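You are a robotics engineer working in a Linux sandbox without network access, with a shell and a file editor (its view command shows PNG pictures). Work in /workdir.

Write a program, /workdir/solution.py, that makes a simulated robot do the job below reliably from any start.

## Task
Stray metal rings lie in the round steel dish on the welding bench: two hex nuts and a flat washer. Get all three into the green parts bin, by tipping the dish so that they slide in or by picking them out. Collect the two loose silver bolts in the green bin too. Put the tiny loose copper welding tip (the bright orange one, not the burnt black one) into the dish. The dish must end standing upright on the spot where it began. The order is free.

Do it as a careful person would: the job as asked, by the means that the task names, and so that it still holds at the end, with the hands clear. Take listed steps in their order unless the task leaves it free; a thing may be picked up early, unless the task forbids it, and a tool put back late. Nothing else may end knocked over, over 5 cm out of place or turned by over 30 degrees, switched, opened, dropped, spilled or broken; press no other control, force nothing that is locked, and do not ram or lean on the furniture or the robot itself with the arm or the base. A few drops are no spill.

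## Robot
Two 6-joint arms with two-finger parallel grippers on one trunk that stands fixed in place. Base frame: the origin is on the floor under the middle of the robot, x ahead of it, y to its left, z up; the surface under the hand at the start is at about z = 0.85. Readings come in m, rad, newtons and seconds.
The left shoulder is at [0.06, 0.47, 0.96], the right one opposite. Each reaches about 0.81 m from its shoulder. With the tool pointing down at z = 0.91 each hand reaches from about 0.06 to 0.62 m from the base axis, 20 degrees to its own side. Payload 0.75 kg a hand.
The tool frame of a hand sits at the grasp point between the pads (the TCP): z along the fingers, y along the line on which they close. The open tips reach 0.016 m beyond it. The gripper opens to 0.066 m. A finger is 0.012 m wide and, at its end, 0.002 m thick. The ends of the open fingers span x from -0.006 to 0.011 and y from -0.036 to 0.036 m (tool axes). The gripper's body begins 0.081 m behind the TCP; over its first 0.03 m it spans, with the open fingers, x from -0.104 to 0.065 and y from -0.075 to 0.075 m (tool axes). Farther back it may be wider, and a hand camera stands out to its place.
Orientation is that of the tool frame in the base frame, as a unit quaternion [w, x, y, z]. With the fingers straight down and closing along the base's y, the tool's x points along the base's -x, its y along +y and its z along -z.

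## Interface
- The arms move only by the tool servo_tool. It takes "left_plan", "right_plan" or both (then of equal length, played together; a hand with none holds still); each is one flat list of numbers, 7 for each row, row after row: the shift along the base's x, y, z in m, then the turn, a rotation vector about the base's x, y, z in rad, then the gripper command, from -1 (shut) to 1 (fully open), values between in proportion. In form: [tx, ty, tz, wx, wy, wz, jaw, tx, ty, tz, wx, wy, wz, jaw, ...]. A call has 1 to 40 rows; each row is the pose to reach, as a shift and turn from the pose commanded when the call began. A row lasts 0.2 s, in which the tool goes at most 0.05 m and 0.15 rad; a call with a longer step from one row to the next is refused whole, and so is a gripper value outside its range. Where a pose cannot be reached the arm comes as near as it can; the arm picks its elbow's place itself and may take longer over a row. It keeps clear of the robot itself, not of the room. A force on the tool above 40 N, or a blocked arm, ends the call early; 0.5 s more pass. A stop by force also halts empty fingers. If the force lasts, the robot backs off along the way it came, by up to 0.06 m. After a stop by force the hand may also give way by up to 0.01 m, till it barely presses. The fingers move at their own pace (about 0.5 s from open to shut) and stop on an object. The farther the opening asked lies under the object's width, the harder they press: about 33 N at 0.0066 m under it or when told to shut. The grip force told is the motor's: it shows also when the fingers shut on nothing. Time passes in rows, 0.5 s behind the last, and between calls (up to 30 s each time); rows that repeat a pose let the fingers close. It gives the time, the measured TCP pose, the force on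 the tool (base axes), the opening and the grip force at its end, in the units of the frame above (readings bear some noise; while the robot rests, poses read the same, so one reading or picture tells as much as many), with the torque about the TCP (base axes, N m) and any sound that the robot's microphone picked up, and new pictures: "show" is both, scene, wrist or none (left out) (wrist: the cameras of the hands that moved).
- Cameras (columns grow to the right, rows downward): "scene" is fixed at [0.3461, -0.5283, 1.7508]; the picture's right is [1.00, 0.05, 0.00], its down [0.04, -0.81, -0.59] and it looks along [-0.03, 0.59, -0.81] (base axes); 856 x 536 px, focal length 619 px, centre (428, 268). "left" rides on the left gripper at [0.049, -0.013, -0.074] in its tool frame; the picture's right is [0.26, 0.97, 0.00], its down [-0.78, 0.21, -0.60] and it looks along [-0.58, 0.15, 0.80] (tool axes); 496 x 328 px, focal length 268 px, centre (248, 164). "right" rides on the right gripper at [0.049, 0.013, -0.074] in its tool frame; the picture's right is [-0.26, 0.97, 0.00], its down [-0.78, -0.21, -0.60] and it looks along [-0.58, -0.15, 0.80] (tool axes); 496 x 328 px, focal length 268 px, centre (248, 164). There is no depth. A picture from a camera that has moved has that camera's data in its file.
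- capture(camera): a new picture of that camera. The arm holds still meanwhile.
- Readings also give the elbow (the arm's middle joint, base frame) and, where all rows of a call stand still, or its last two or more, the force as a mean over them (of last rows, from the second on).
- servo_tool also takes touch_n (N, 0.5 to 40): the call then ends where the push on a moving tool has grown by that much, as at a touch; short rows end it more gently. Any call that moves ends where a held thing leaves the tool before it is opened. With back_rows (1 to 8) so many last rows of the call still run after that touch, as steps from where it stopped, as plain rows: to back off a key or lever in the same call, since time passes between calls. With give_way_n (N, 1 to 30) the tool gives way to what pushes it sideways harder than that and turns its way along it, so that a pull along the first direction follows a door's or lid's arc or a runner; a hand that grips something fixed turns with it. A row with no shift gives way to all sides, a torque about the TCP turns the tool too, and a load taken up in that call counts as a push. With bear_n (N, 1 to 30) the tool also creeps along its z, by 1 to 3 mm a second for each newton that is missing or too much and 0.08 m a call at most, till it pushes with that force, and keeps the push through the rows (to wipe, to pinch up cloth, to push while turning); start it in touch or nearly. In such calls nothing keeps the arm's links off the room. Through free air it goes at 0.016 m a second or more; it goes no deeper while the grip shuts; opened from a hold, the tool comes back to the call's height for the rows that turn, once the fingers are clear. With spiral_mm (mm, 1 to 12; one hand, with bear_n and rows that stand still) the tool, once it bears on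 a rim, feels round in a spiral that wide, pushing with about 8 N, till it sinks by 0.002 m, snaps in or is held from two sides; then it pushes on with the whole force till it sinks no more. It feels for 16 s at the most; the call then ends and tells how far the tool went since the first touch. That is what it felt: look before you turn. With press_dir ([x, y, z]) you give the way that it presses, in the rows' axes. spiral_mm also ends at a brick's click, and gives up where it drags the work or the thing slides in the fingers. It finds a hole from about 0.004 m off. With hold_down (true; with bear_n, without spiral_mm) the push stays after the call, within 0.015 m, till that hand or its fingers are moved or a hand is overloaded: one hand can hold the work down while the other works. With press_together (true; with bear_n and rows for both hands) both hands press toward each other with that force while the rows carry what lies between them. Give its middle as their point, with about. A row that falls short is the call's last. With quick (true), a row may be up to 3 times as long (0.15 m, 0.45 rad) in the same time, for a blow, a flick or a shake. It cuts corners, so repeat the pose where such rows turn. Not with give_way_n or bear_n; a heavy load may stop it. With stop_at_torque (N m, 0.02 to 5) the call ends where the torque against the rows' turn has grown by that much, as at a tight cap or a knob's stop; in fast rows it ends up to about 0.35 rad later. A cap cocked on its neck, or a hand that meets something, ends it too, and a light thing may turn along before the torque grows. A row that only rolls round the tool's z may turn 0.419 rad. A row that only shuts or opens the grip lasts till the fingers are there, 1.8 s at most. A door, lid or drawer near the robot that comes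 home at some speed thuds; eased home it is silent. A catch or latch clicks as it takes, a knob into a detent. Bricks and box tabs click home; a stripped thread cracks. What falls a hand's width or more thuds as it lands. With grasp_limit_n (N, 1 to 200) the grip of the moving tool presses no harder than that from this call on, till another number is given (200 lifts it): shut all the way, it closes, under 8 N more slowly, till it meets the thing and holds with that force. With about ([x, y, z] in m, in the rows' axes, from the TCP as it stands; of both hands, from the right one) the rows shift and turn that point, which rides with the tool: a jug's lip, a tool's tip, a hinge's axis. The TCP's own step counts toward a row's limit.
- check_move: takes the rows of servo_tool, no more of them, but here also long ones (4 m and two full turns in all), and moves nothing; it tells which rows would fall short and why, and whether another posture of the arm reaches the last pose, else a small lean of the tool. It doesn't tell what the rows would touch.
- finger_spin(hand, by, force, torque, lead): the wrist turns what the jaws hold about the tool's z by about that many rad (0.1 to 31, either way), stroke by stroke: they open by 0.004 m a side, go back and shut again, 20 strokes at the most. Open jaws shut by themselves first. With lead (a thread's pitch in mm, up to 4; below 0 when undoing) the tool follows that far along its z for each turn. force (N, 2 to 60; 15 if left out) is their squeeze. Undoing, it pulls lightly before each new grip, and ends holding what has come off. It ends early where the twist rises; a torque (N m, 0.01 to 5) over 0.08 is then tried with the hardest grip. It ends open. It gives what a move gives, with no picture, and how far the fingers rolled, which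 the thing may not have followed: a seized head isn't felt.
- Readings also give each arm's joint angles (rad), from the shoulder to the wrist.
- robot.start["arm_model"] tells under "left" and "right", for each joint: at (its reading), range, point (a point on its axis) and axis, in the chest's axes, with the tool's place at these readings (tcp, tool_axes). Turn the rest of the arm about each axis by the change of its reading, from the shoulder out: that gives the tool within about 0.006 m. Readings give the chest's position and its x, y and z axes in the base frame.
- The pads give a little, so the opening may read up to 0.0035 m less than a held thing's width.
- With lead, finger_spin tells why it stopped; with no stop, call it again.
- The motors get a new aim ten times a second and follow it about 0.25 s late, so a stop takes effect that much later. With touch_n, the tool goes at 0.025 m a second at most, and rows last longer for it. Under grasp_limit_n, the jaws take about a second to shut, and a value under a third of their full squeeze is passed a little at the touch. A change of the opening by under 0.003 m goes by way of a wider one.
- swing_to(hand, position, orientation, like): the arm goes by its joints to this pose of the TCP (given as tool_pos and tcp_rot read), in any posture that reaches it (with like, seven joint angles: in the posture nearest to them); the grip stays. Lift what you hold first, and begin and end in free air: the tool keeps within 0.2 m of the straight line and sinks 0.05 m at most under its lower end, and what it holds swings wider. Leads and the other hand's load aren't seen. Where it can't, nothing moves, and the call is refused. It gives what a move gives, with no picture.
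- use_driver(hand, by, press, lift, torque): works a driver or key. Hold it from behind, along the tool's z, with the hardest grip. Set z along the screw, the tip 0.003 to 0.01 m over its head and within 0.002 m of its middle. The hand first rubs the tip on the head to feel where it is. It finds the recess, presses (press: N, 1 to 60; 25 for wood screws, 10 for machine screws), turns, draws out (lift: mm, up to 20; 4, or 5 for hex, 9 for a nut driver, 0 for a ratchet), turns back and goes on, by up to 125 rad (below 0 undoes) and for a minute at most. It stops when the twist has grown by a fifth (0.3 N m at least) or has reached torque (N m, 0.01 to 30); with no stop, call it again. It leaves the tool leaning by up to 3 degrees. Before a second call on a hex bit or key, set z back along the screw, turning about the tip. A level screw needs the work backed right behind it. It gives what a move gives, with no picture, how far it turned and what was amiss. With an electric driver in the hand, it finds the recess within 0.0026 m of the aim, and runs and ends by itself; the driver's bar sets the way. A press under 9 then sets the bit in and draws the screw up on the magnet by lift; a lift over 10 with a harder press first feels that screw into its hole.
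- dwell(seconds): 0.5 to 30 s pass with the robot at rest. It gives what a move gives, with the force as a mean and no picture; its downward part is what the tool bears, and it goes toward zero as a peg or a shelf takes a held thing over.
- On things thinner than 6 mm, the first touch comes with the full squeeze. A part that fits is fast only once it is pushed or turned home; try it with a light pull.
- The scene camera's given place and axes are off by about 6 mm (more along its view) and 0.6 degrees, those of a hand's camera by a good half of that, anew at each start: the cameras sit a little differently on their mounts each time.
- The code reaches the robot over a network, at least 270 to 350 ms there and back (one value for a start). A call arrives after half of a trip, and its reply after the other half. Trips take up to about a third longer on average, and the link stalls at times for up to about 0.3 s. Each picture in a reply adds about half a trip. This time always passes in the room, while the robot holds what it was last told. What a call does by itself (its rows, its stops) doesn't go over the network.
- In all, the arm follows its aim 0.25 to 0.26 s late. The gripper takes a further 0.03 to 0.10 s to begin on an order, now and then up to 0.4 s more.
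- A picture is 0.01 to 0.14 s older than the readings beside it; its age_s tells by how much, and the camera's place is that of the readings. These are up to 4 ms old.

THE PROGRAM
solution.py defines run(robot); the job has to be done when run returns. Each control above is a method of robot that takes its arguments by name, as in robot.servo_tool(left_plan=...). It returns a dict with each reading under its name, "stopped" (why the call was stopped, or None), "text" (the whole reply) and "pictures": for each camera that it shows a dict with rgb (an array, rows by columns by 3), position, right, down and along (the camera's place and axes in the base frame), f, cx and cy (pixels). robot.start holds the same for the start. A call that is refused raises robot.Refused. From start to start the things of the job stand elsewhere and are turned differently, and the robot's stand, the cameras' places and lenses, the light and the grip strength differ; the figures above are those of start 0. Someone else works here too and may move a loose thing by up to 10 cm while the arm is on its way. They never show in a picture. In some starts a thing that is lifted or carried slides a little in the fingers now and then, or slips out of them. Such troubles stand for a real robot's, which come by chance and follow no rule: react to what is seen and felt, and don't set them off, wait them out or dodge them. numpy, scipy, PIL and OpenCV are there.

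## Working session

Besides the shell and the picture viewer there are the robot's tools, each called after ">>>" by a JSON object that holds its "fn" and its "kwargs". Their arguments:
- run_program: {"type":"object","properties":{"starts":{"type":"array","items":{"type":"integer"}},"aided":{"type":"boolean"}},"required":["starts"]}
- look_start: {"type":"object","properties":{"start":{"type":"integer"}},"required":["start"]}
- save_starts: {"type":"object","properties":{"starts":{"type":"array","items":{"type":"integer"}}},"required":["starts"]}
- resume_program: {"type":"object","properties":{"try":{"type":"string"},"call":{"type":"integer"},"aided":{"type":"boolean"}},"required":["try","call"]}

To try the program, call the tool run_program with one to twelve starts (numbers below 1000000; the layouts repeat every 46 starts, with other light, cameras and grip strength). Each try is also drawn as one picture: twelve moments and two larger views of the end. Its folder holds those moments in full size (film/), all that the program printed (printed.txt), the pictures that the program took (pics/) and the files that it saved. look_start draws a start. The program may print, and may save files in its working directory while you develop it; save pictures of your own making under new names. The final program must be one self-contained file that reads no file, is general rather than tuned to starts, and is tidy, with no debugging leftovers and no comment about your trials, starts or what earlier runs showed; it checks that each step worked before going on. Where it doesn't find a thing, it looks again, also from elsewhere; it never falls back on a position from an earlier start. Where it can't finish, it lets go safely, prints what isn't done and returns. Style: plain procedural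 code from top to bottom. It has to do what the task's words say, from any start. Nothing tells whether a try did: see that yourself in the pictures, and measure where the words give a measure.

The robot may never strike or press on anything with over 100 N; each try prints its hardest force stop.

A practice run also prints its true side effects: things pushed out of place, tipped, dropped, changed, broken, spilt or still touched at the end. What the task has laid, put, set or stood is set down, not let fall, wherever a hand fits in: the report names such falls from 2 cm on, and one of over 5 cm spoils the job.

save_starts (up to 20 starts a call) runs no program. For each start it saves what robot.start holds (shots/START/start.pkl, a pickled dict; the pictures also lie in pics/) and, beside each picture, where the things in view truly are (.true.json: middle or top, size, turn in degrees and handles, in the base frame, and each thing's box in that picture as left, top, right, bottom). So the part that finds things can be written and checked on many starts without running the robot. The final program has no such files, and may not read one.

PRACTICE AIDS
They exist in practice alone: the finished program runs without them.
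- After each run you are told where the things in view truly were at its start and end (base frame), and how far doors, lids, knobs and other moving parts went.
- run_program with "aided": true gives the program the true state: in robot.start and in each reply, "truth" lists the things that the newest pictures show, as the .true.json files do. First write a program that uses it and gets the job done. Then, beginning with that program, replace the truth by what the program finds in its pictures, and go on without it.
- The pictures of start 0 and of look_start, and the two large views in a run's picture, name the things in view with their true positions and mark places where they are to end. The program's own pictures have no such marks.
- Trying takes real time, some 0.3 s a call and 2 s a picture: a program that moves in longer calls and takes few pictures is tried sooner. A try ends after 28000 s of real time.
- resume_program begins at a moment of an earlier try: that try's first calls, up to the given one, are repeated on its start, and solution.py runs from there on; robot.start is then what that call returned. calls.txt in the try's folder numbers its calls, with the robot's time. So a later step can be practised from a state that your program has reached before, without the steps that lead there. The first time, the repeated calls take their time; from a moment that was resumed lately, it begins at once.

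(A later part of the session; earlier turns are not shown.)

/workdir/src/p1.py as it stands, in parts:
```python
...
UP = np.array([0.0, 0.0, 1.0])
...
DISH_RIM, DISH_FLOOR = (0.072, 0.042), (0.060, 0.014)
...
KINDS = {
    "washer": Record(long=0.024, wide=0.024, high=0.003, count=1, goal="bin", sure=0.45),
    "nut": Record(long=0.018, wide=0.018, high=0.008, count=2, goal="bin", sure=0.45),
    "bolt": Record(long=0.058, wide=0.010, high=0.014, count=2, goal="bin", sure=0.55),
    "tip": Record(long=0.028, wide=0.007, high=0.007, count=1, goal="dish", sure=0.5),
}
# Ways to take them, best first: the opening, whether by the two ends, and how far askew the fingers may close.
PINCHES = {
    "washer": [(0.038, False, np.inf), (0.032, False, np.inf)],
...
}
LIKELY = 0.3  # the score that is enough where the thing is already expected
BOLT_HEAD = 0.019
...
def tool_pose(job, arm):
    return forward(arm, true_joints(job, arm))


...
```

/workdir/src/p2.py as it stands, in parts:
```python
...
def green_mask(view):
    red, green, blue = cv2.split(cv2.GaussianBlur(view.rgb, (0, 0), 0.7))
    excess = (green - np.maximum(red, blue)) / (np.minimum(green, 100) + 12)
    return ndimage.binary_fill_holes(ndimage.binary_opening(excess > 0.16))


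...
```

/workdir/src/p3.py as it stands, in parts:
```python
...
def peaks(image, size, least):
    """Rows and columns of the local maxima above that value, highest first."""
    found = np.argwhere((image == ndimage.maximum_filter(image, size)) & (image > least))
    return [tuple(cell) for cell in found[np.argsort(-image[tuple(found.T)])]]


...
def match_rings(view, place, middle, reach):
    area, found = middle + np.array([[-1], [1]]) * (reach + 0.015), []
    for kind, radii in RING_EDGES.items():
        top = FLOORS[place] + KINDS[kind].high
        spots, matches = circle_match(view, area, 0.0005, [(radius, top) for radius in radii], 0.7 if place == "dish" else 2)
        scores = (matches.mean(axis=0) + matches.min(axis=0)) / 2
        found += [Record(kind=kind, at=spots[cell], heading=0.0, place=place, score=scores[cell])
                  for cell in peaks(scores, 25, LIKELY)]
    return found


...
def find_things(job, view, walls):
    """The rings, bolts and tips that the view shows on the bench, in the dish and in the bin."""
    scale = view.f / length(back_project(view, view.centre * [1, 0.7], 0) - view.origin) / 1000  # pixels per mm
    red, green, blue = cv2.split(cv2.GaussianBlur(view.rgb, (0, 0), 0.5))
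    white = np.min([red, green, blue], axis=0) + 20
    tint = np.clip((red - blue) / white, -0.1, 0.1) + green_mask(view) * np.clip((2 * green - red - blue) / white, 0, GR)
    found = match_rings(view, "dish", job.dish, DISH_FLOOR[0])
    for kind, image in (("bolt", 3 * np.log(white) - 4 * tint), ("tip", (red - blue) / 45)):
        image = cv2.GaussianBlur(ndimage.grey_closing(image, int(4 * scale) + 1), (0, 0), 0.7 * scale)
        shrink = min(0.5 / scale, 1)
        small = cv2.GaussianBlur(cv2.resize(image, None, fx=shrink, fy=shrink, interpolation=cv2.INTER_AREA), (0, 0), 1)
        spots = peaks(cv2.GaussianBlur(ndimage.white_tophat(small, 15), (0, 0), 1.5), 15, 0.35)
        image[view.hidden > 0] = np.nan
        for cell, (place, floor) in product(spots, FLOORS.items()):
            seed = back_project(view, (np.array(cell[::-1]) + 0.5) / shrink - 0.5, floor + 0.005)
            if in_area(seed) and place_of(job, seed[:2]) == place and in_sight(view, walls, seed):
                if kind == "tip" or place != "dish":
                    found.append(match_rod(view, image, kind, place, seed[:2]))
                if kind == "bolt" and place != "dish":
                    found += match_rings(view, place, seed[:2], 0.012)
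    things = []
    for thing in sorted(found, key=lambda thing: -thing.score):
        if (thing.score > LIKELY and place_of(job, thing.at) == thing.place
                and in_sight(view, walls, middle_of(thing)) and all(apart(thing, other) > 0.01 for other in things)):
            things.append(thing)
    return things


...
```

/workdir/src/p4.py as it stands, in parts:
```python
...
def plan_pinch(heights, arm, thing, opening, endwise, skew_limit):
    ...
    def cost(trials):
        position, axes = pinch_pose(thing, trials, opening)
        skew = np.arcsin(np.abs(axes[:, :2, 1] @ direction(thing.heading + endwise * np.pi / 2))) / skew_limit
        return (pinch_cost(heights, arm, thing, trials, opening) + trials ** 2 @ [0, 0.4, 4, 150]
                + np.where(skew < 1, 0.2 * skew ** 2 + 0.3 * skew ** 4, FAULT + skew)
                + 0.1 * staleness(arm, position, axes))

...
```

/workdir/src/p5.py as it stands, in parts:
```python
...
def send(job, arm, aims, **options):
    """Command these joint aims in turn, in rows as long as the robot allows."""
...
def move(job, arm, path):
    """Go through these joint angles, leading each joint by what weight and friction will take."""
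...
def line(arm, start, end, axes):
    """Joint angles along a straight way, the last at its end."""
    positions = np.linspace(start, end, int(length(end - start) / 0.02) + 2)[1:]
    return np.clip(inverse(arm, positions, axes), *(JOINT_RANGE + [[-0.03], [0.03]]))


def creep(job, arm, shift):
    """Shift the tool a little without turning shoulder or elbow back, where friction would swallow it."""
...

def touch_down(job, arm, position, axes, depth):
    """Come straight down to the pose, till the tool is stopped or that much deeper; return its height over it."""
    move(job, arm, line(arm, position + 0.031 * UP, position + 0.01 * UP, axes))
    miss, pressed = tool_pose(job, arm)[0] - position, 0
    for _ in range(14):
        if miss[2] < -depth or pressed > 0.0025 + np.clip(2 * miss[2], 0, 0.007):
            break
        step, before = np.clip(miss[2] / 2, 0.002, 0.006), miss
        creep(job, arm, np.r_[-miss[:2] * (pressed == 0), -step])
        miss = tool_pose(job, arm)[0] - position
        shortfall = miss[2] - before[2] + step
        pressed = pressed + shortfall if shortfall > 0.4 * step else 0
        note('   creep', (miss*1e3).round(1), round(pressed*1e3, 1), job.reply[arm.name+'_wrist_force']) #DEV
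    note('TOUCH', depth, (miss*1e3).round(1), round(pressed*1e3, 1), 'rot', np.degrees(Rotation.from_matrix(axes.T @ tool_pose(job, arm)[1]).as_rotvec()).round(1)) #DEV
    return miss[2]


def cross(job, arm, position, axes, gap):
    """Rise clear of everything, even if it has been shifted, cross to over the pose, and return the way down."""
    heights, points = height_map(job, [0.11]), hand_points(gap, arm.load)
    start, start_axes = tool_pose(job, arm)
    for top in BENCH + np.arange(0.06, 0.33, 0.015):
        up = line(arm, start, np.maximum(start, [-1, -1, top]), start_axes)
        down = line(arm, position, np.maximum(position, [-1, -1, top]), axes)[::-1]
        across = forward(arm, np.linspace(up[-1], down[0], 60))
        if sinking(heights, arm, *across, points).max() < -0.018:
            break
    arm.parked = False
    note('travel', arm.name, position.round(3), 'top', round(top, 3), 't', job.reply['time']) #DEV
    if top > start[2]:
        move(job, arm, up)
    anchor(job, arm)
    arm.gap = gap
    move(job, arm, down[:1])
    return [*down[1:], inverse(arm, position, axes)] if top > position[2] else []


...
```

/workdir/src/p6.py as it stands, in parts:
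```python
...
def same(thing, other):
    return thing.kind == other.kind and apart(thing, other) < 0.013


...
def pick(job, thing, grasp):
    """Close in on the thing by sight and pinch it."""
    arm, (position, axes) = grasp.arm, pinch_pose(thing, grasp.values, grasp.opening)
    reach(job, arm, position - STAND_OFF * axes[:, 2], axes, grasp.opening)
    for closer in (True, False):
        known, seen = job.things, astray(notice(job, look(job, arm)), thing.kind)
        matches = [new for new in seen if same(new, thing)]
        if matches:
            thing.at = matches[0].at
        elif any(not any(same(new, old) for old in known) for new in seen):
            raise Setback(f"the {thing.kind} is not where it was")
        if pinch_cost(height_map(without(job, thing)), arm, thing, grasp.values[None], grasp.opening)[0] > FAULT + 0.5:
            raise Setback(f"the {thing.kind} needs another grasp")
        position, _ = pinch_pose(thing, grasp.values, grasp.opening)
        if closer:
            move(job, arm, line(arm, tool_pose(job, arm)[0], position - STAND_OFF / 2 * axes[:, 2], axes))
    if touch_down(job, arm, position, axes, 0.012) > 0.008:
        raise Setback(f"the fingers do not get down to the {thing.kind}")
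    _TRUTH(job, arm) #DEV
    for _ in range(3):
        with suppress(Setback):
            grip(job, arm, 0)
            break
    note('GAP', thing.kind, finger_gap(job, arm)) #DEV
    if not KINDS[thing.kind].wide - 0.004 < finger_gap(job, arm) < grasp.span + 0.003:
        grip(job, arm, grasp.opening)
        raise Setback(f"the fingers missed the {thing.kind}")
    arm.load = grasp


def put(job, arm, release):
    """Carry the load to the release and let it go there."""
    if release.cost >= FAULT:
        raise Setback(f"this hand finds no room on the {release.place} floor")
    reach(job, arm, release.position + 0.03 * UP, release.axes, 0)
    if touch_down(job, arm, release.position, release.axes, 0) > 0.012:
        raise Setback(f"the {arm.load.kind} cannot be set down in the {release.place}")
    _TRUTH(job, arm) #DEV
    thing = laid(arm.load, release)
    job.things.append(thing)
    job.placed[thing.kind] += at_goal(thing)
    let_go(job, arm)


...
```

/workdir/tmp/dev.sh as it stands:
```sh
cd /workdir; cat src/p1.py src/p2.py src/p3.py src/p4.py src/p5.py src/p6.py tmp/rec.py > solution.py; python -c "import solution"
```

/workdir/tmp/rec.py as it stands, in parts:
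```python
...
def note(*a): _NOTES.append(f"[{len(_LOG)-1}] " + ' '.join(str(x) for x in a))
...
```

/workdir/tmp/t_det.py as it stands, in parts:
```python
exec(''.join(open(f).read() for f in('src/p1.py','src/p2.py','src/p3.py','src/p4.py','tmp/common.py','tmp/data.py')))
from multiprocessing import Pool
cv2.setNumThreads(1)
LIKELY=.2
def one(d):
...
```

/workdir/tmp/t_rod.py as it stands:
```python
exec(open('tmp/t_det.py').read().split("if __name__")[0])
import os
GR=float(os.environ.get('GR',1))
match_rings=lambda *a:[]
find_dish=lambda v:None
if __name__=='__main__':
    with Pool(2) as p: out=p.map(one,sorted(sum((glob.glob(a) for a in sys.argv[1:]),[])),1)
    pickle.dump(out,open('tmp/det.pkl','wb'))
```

View /workdir/tmp/v.png

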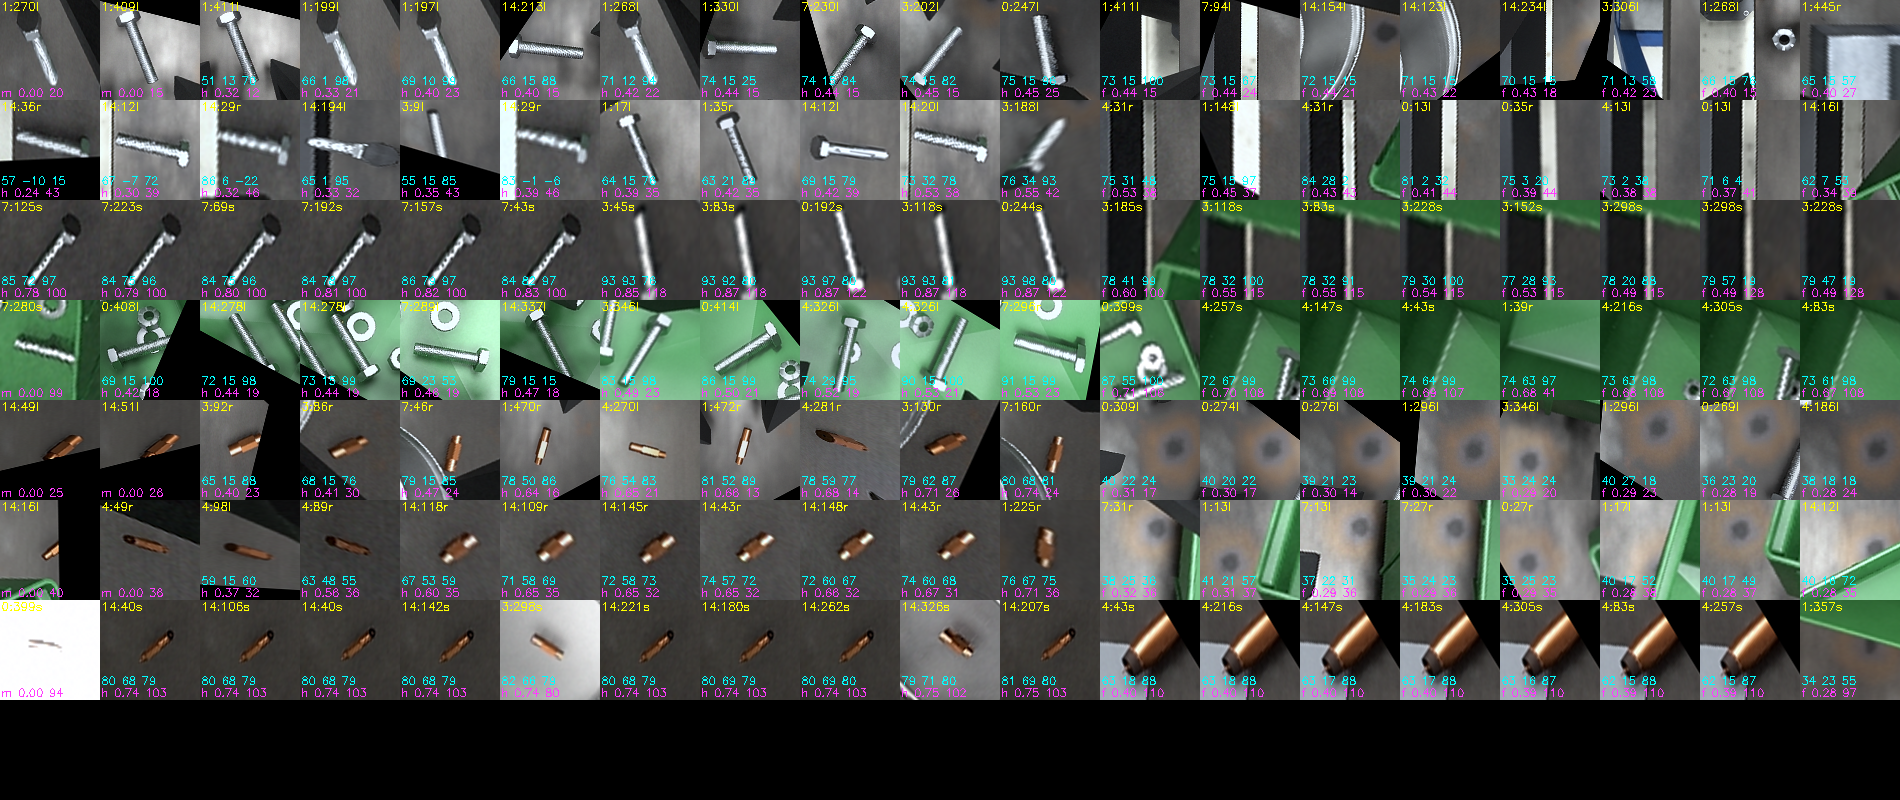

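```bash
cd /workdir; python - <<'E'
s=open('src/p3.py').read()
old=s[s.index("    tint = np.clip((red - blue)"):s.index("        image = cv2.GaussianBlur(ndimage.grey")]
new='''    silver = np.where(green_mask(view), 15 - 6 * np.clip((2 * green - red - blue) / white, 0, 0.45),
                      3 * np.log(white) - 4 * np.clip((red - blue) / white, -0.1, 0.1))
    found = match_rings(view, "dish", job.dish, DISH_FLOOR[0])
    for kind, image in (("bolt", silver), ("tip", (red - blue) / 45)):
'''
s=s.replace(old,new)
open('src/p3.py','w').write(s)
E
export OMP_NUM_THREADS=1 OPENBLAS_NUM_THREADS=1; python tmp/t_rod.py 'runs/01*' 2>&1 | tail -1; python tmp/s_rod.py
```

```text
runs/011_start4 40 1.07 s/view
bolt near 63 miss 2 wrong 0 pct [0.32 0.4  0.44 0.49 0.74] false [0.44, 0.44, 0.44, 0.43, 0.43, 0.42, 0.4, 0.4]
bolt far 28 miss 0 wrong 0 pct [0.24 0.3  0.33 0.41 0.8 ] false [0.53, 0.45, 0.43, 0.41, 0.39, 0.38, 0.37, 0.35]
bolt scene 59 miss 0 wrong 0 pct [0.28 0.29 0.31 0.86 0.89] false [0.49, 0.49, 0.48, 0.48, 0.48, 0.48, 0.48, 0.48]
bolt bin 48 miss 1 wrong 0 pct [0.27 0.29 0.31 0.44 0.69] false [0.55, 0.45, 0.43, 0.42, 0.4, 0.39, 0.38, 0.36]
tip near 44 miss 2 wrong 0 pct [0.4  0.48 0.65 0.8  0.87] false [0.31, 0.3, 0.3, 0.3, 0.29, 0.29, 0.28, 0.28]
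tip far 24 miss 2 wrong 0 pct [0.37 0.56 0.6  0.65 0.73] false [0.32, 0.31, 0.29, 0.29, 0.29, 0.28, 0.28, 0.28]
tip scene 61 miss 1 wrong 0 pct [0.74 0.74 0.74 0.79 0.84] false [0.4, 0.4, 0.4, 0.4, 0.39, 0.39, 0.39, 0.28]
tip bin 0 miss 0 wrong 0 pct [0. 0. 0. 0. 0.] false []
```

View /workdir/tmp/v.png

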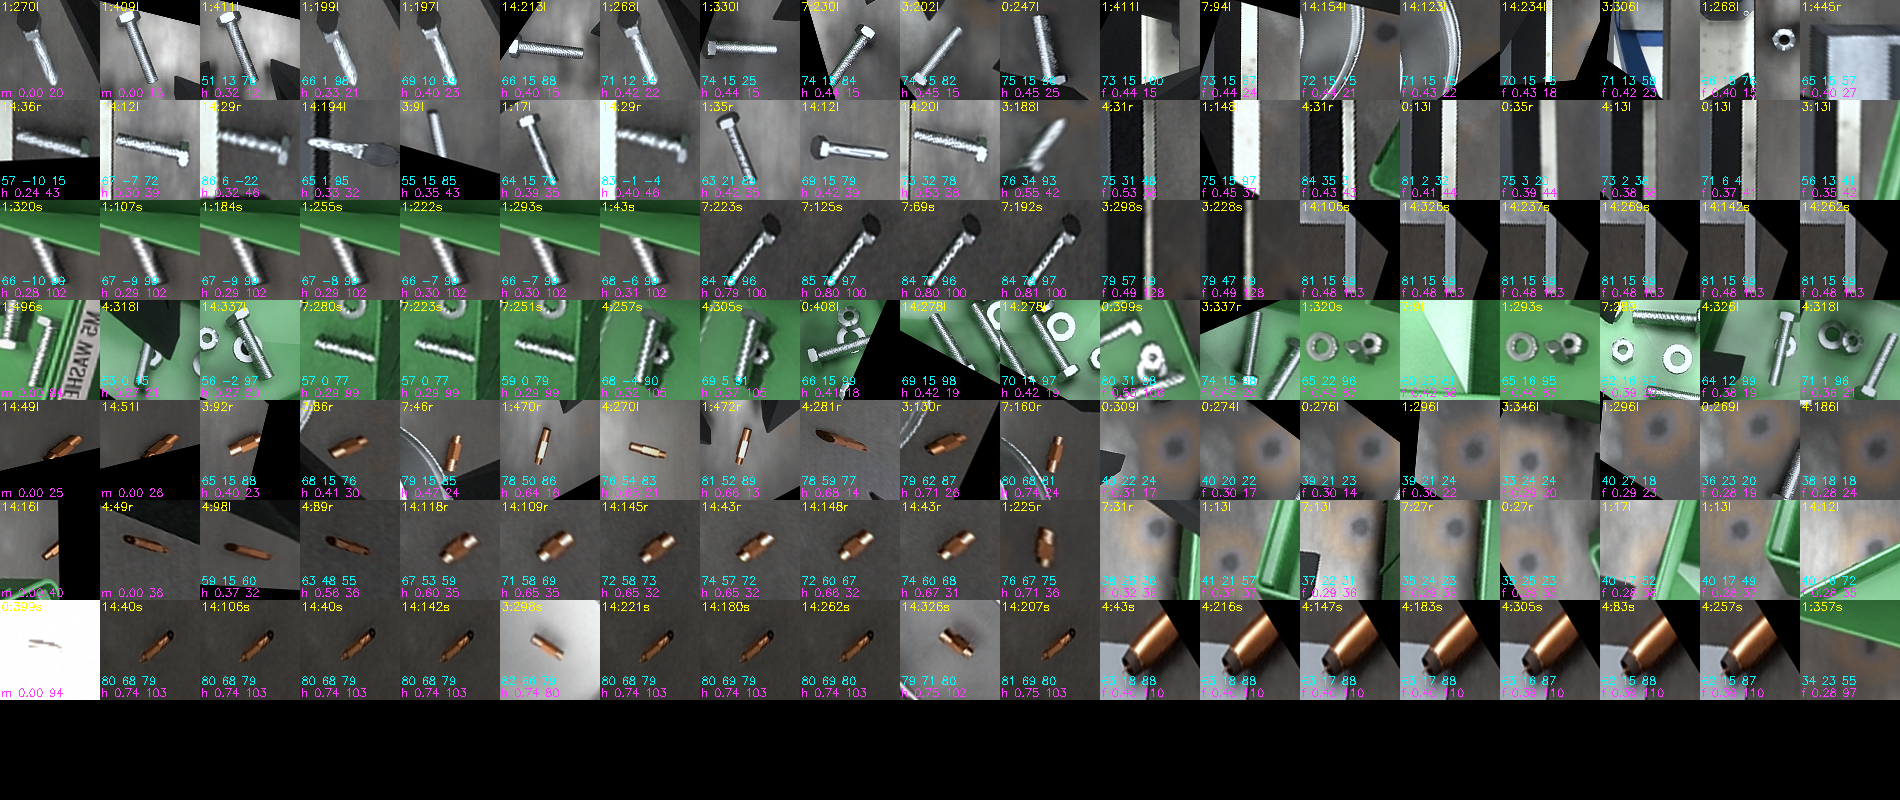

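```bash
cd /workdir; python - <<'E'
def sub(f,a,b):
    s=open(f).read();assert s.count(a)==1,(f,a,s.count(a));open(f,'w').write(s.replace(a,b))
sub('src/p1.py','LIKELY = 0.3  # the score that is enough where the thing is already expected','LIKELY = 0.7  # the share of that score which is enough where the thing is already expected')
s=open('src/p1.py').read()
l=[x for x in s.split('\n') if x.startswith('LIKELY')][0]
s=s.replace(l+'\n','').replace("# Ways to take them",l+"\n# Ways to take them");open('src/p1.py','w').write(s)
sub('src/p3.py','peaks(scores, 25, LIKELY)','peaks(scores, 25, LIKELY * KINDS[kind].sure)')
sub('src/p3.py','thing.score > LIKELY and','thing.score > LIKELY * KINDS[thing.kind].sure and')
sub('src/p4.py','[0, 0.4, 4, 150]','[0, 0.4, 4, 1.3 / size.long ** 2]')
s=open('src/p5.py').read()
old=s[s.index('def touch_down'):s.index('def cross')]
new='''def touch_down(job, arm, position, axes, depth, firmness):
    """Feel down to the pose, or up to that much deeper; keep that share of the push; return the height over it."""
    move(job, arm, line(arm, position + 0.031 * UP, position + 0.01 * UP, axes))
    miss, pressed, free_aim = tool_pose(job, arm)[0] - position, 0, arm.aim
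    for _ in range(16):
        step, before = np.clip(miss[2] / 2, 0.002, 0.006), miss
        creep(job, arm, np.r_[-miss[:2] * (pressed == 0), -step])
        miss = tool_pose(job, arm)[0] - position
        shortfall = miss[2] - before[2] + step
        pressed, free_aim = (pressed + shortfall, free_aim) if shortfall > 0.4 * step else (0, arm.aim)
        enough = np.interp(job.reply[arm.name + "_wrist_force"][2], [3, 12, 25], [0.005, 0.0025, -0.006])
        note('   creep', (miss*1e3).round(1), round(pressed*1e3, 1), job.reply[arm.name+'_wrist_force']) #DEV
        if miss[2] < -depth or pressed > max(enough + np.clip(2 * miss[2], 0, 0.007), 0.001):
            break
    note('TOUCH', depth, (miss*1e3).round(1), round(pressed*1e3, 1), 'rot', np.degrees(Rotation.from_matrix(axes.T @ tool_pose(job, arm)[1]).as_rotvec()).round(1)) #DEV
    send(job, arm, [free_aim + firmness * (arm.aim - free_aim)])
    return miss[2]


'''
open('src/p5.py','w').write(s.replace(old,new))
sub('src/p6.py','touch_down(job, arm, position, axes, 0.012) > 0.008','touch_down(job, arm, position, axes, 0.012, 0.9 if thing.kind == "washer" else 0.4) > 0.008')
sub('src/p6.py','touch_down(job, arm, release.position, release.axes, 0) >','touch_down(job, arm, release.position, release.axes, 0, 0) >')
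sub('src/p6.py','''            thing.at = matches[0].at
        elif any(not any(same(new, old) for old in known) for new in seen):
''','''            thing.at, thing.score = matches[0].at, thing.score + matches[0].score
        elif thing.score < KINDS[thing.kind].sure or any(not any(same(new, old) for old in known) for new in seen):
''')
E
sed -i 's/^LIKELY=.2/LIKELY=.4/' tmp/t_det.py; sh tmp/dev.sh
```

```text
(no output)
```

>>> {"fn": "run_program", "kwargs": {"starts": [2,5,6,8,9,10,11,12], "aided": true}}

```text
start 2: the program ran to its end; ended at 689 s after 336 calls; force stops 1, the hardest at 40 N; side effects: none; picture: runs/012_start2/film.png
truly, at the start (base frame, m): washer middle [0.37, -0.179, 0.865], turned -90.0 degrees; parts bin middle [0.42, 0.031, 0.912], turned 32.0 degrees; nut middle [0.394, -0.219, 0.868], turned -90.0 degrees; nut middle [0.346, -0.219, 0.868], turned -90.0 degrees; bolt middle [0.244, 0.219, 0.859], turned 18.0 degrees; bolt middle [0.315, 0.323, 0.859], turned -69.0 degrees; new contact tip middle [0.617, -0.122, 0.853], turned 113.0 degrees; steel parts dish middle [0.37, -0.199, 0.871], turned -90.0 degrees
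truly, at the end (base frame, m): washer middle [0.494, 0.003, 0.855], turned 31.0 degrees; parts bin middle [0.42, 0.031, 0.912], turned 32.0 degrees; nut middle [0.487, 0.002, 0.861], turned -29.0 degrees; nut middle [0.47, 0.058, 0.858], turned 127.0 degrees; bolt middle [0.423, 0.005, 0.863], turned 30.0 degrees; bolt middle [0.435, 0.052, 0.861], turned -136.0 degrees; new contact tip middle [0.38, -0.193, 0.867], turned 43.0 degrees; steel parts dish middle [0.369, -0.199, 0.871], turned -89.0 degrees
truly, parts that move: vice handle turns from 0 (shut) to 8640 (open) degrees: 0 at the start, 0 to 0 on the way, 0 at the end; vice jaw slides from 0 (shut) to 96 (open) mm: 0 at the start, 0 to 0 on the way, 0 at the end
Trying again: the fingers missed the nut

start 5: the program ran to its end; ended at 657 s after 310 calls; force stops 0; side effects: none; picture: runs/012_start5/film.png
truly, at the start (base frame, m): washer middle [0.412, -0.18, 0.865], turned -90.0 degrees; parts bin middle [0.422, -0.028, 0.912], turned 89.0 degrees; nut middle [0.436, -0.22, 0.868], turned -90.0 degrees; nut middle [0.388, -0.22, 0.868], turned -90.0 degrees; bolt middle [0.268, 0.105, 0.859], turned 53.0 degrees; bolt middle [0.488, 0.225, 0.859], turned 129.0 degrees; new contact tip middle [0.648, -0.257, 0.853], turned 124.0 degrees; steel parts dish middle [0.412, -0.2, 0.871], turned -90.0 degrees; vice jaw middle [0.392, 0.83, 0.912], slid to 0.0 (shut 0.0, open 0.096)
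truly, at the end (base frame, m): washer middle [0.422, -0.044, 0.855], turned -89.0 degrees; parts bin middle [0.422, -0.028, 0.912], turned 89.0 degrees; nut middle [0.428, -0.04, 0.861], turned 26.0 degrees; nut middle [0.451, 0.003, 0.858], turned -32.0 degrees; bolt middle [0.402, -0.025, 0.859], turned 79.0 degrees; bolt middle [0.467, -0.019, 0.863], turned 82.0 degrees; new contact tip middle [0.413, -0.2, 0.867], turned -172.0 degrees; steel parts dish middle [0.414, -0.2, 0.871], turned -90.0 degrees
truly, parts that move: vice jaw slides from 0 (shut) to 96 (open) mm: 0 at the start, 0 to 0 on the way, 0 at the end; torch trigger slides from 0 (shut) to 4 (open) mm: -0 at the start, -0 to -0 on the way, -0 at the end
Not done: the dish is not seen standing where it began.

start 6: the program ran to its end; ended at 762 s after 362 calls; force stops 0; side effects: none; picture: runs/012_start6/film.png
truly, at the start (base frame, m): washer middle [0.42, -0.197, 0.865], turned -90.0 degrees; parts bin middle [0.393, 0.01, 0.912], turned -163.0 degrees; nut middle [0.444, -0.237, 0.868], turned -90.0 degrees; nut middle [0.396, -0.237, 0.868], turned -90.0 degrees; bolt middle [0.376, 0.248, 0.859], turned 122.0 degrees; bolt middle [0.538, 0.104, 0.859], turned 131.0 degrees; new contact tip middle [0.635, -0.234, 0.853], turned 91.0 degrees; steel parts dish middle [0.42, -0.217, 0.871], turned -90.0 degrees
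truly, at the end (base frame, m): washer middle [0.438, 0.026, 0.855], turned 150.0 degrees; parts bin middle [0.393, 0.01, 0.912], turned -163.0 degrees; nut middle [0.385, 0.009, 0.858], turned -43.0 degrees; nut middle [0.426, 0.045, 0.858], turned -105.0 degrees; bolt middle [0.382, 0.01, 0.869], turned 20.0 degrees; bolt middle [0.383, 0.063, 0.863], turned 20.0 degrees; new contact tip middle [0.421, -0.218, 0.867], turned 119.0 degrees; steel parts dish middle [0.422, -0.215, 0.871], turned -88.0 degrees; vice handle middle [0.267, 0.88, 0.928], turned to 0.0 degrees (shut 0.0, open 8640.0)
truly, parts that move: vice handle turns from 0 (shut) to 8640 (open) degrees: 0 at the start, 0 to 0 on the way, 0 at the end; torch trigger slides from 0 (shut) to 4 (open) mm: -0 at the start, -0 to -0 on the way, -0 at the end
Trying again: the fingers missed the bolt

start 8: the program ran to its end; ended at 650 s after 289 calls; force stops 0; side effects: none; picture: runs/012_start8/film.png
truly, at the start (base frame, m): washer middle [0.431, -0.13, 0.865], turned -90.0 degrees; parts bin middle [0.362, 0.091, 0.912], turned 102.0 degrees; nut middle [0.455, -0.17, 0.868], turned -90.0 degrees; nut middle [0.407, -0.17, 0.868], turned -90.0 degrees; bolt middle [0.252, 0.238, 0.859], turned -22.0 degrees; bolt middle [0.463, 0.319, 0.859], turned -144.0 degrees; new contact tip middle [0.583, -0.073, 0.853], turned -91.0 degrees; steel parts dish middle [0.431, -0.15, 0.871], turned -90.0 degrees
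truly, at the end (base frame, m): washer middle [0.398, 0.142, 0.855], turned 132.0 degrees; parts bin middle [0.362, 0.091, 0.912], turned 102.0 degrees; nut middle [0.365, 0.149, 0.862], turned 176.0 degrees; nut middle [0.384, 0.155, 0.859], turned -10.0 degrees; bolt middle [0.389, 0.104, 0.863], turned -80.0 degrees; bolt middle [0.344, 0.104, 0.863], turned 101.0 degrees; new contact tip middle [0.435, -0.152, 0.867], turned -67.0 degrees; steel parts dish middle [0.435, -0.149, 0.871], turned -91.0 degrees
truly, parts that move: vice handle turns from 0 (shut) to 8640 (open) degrees: 0 at the start, 0 to 0 on the way, 0 at the end; torch trigger slides from 0 (shut) to 4 (open) mm: -0 at the start, -0 to -0 on the way, -0 at the end

start 9: the program ran to its end; ended at 760 s after 348 calls; force stops 0; side effects: none; picture: runs/012_start9/film.png
truly, at the start (base frame, m): washer middle [0.42, -0.075, 0.865], turned -90.0 degrees; parts bin middle [0.531, 0.142, 0.912], turned 107.0 degrees; nut middle [0.444, -0.115, 0.868], turned -90.0 degrees; nut middle [0.396, -0.115, 0.868], turned -90.0 degrees; bolt middle [0.422, 0.421, 0.859], turned -175.0 degrees; bolt middle [0.384, 0.328, 0.859], turned -77.0 degrees; new contact tip middle [0.616, -0.07, 0.853], turned -174.0 degrees; steel parts dish middle [0.42, -0.095, 0.871], turned -90.0 degrees
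truly, at the end (base frame, m): washer middle [0.53, 0.146, 0.855], turned -117.0 degrees; parts bin middle [0.459, 0.175, 0.912], turned 106.0 degrees; nut middle [0.449, 0.131, 0.858], turned 57.0 degrees; nut middle [0.47, 0.221, 0.858], turned 106.0 degrees; bolt middle [0.521, 0.205, 0.863], turned 98.0 degrees; bolt middle [0.489, 0.169, 0.86], turned -85.0 degrees; new contact tip middle [0.42, -0.096, 0.867], turned 146.0 degrees; steel parts dish middle [0.42, -0.095, 0.871], turned -90.0 degrees
truly, parts that move: vice jaw slides from 0 (shut) to 96 (open) mm: 0 at the start, 0 to 0 on the way, 0 at the end; vice handle turns from 0 (shut) to 8640 (open) degrees: 0 at the start, 0 to 0 on the way, 0 at the end
Trying again: the bin has been moved
Carrying was broken off: stopped in row 9 (left hand): the held thing left the tool; the commanded pose is now the measured one

start 10: the program ran to its end; ended at 659 s after 314 calls; force stops 0; side effects: none; picture: runs/012_start10/film.png
truly, at the start (base frame, m): washer middle [0.37, -0.245, 0.865], turned -90.0 degrees; parts bin middle [0.315, -0.027, 0.912], turned 27.0 degrees; nut middle [0.394, -0.285, 0.868], turned -90.0 degrees; nut middle [0.346, -0.285, 0.868], turned -90.0 degrees; bolt middle [0.382, 0.173, 0.859], turned -164.0 degrees; bolt middle [0.357, 0.238, 0.859], turned 58.0 degrees; new contact tip middle [0.568, -0.143, 0.853], turned 148.0 degrees; steel parts dish middle [0.37, -0.265, 0.871], turned -90.0 degrees; vice handle middle [0.217, 0.63, 0.928], turned to 0.0 degrees (shut 0.0, open 8640.0); vice jaw middle [0.391, 0.63, 0.912], slid to 0.0 (shut 0.0, open 0.096)
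truly, at the end (base frame, m): washer middle [0.34, -0.025, 0.855], turned 27.0 degrees; parts bin middle [0.315, -0.027, 0.912], turned 27.0 degrees; nut middle [0.344, 0.014, 0.858], turned -14.0 degrees; nut middle [0.297, -0.03, 0.858], turned 89.0 degrees; bolt middle [0.339, -0.046, 0.863], turned 25.0 degrees; bolt middle [0.374, -0.09, 0.863], turned 27.0 degrees; new contact tip middle [0.378, -0.265, 0.867], turned -136.0 degrees; steel parts dish middle [0.375, -0.265, 0.871], turned -92.0 degrees; vice handle middle [0.217, 0.63, 0.928], turned to 0.0 degrees (shut 0.0, open 8640.0); vice jaw middle [0.391, 0.63, 0.912], slid to 0.0 (shut 0.0, open 0.096)
truly, parts that move: vice handle turns from 0 (shut) to 8640 (open) degrees: 0 at the start, 0 to 0 on the way, 0 at the end; vice jaw slides from 0 (shut) to 96 (open) mm: 0 at the start, 0 to 0 on the way, 0 at the end

start 11: the program ran to its end; ended at 740 s after 369 calls; force stops 0; side effects: none; picture: runs/012_start11/film.png
truly, at the start (base frame, m): washer middle [0.37, -0.369, 0.865], turned -90.0 degrees; parts bin middle [0.374, -0.162, 0.912], turned -119.0 degrees; nut middle [0.394, -0.409, 0.868], turned -90.0 degrees; nut middle [0.346, -0.409, 0.868], turned -90.0 degrees; bolt middle [0.327, 0.12, 0.859], turned 23.0 degrees; bolt middle [0.46, 0.164, 0.859], turned -91.0 degrees; new contact tip middle [0.512, -0.304, 0.853], turned 135.0 degrees; steel parts dish middle [0.37, -0.389, 0.871], turned -90.0 degrees; vice jaw middle [0.391, 0.83, 0.912], slid to 0.0 (shut 0.0, open 0.096)
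truly, at the end (base frame, m): washer middle [0.397, -0.152, 0.855], turned -164.0 degrees; parts bin middle [0.374, -0.162, 0.912], turned -119.0 degrees; nut middle [0.383, -0.142, 0.86], turned 61.0 degrees; nut middle [0.372, -0.179, 0.858], turned -60.0 degrees; bolt middle [0.325, -0.099, 0.863], turned 60.0 degrees; bolt middle [0.36, -0.133, 0.861], turned 73.0 degrees; new contact tip middle [0.377, -0.39, 0.867], turned -30.0 degrees; steel parts dish middle [0.369, -0.389, 0.871], turned -88.0 degrees
truly, parts that move: vice jaw slides from 0 (shut) to 96 (open) mm: 0 at the start, 0 to 0 on the way, 0 at the end; torch trigger slides from 0 (shut) to 4 (open) mm: -0 at the start, -0 to -0 on the way, -0 at the end
Trying again: the nut is not where it was

start 12: the program ran to its end; ended at 645 s after 291 calls; force stops 0; side effects: none; picture: runs/012_start12/film.png
truly, at the start (base frame, m): washer middle [0.37, -0.177, 0.865], turned -90.0 degrees; parts bin middle [0.409, 0.085, 0.912], turned -87.0 degrees; nut middle [0.394, -0.217, 0.868], turned -90.0 degrees; nut middle [0.346, -0.217, 0.868], turned -90.0 degrees; bolt middle [0.281, 0.234, 0.859], turned 98.0 degrees; bolt middle [0.55, 0.244, 0.859], turned -79.0 degrees; new contact tip middle [0.548, -0.063, 0.853], turned -62.0 degrees; steel parts dish middle [0.37, -0.197, 0.871], turned -90.0 degrees
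truly, at the end (base frame, m): washer middle [0.365, 0.137, 0.855], turned 94.0 degrees; parts bin middle [0.409, 0.085, 0.912], turned -87.0 degrees; nut middle [0.374, 0.124, 0.86], turned -127.0 degrees; nut middle [0.385, 0.137, 0.862], turned 4.0 degrees; bolt middle [0.43, 0.069, 0.863], turned -89.0 degrees; bolt middle [0.394, 0.075, 0.863], turned 91.0 degrees; new contact tip middle [0.375, -0.193, 0.867], turned -132.0 degrees; steel parts dish middle [0.373, -0.196, 0.871], turned -91.0 degrees
truly, parts that move: torch trigger slides from 0 (shut) to 4 (open) mm: -0 at the start, -0 to -0 on the way, -0 at the end
```

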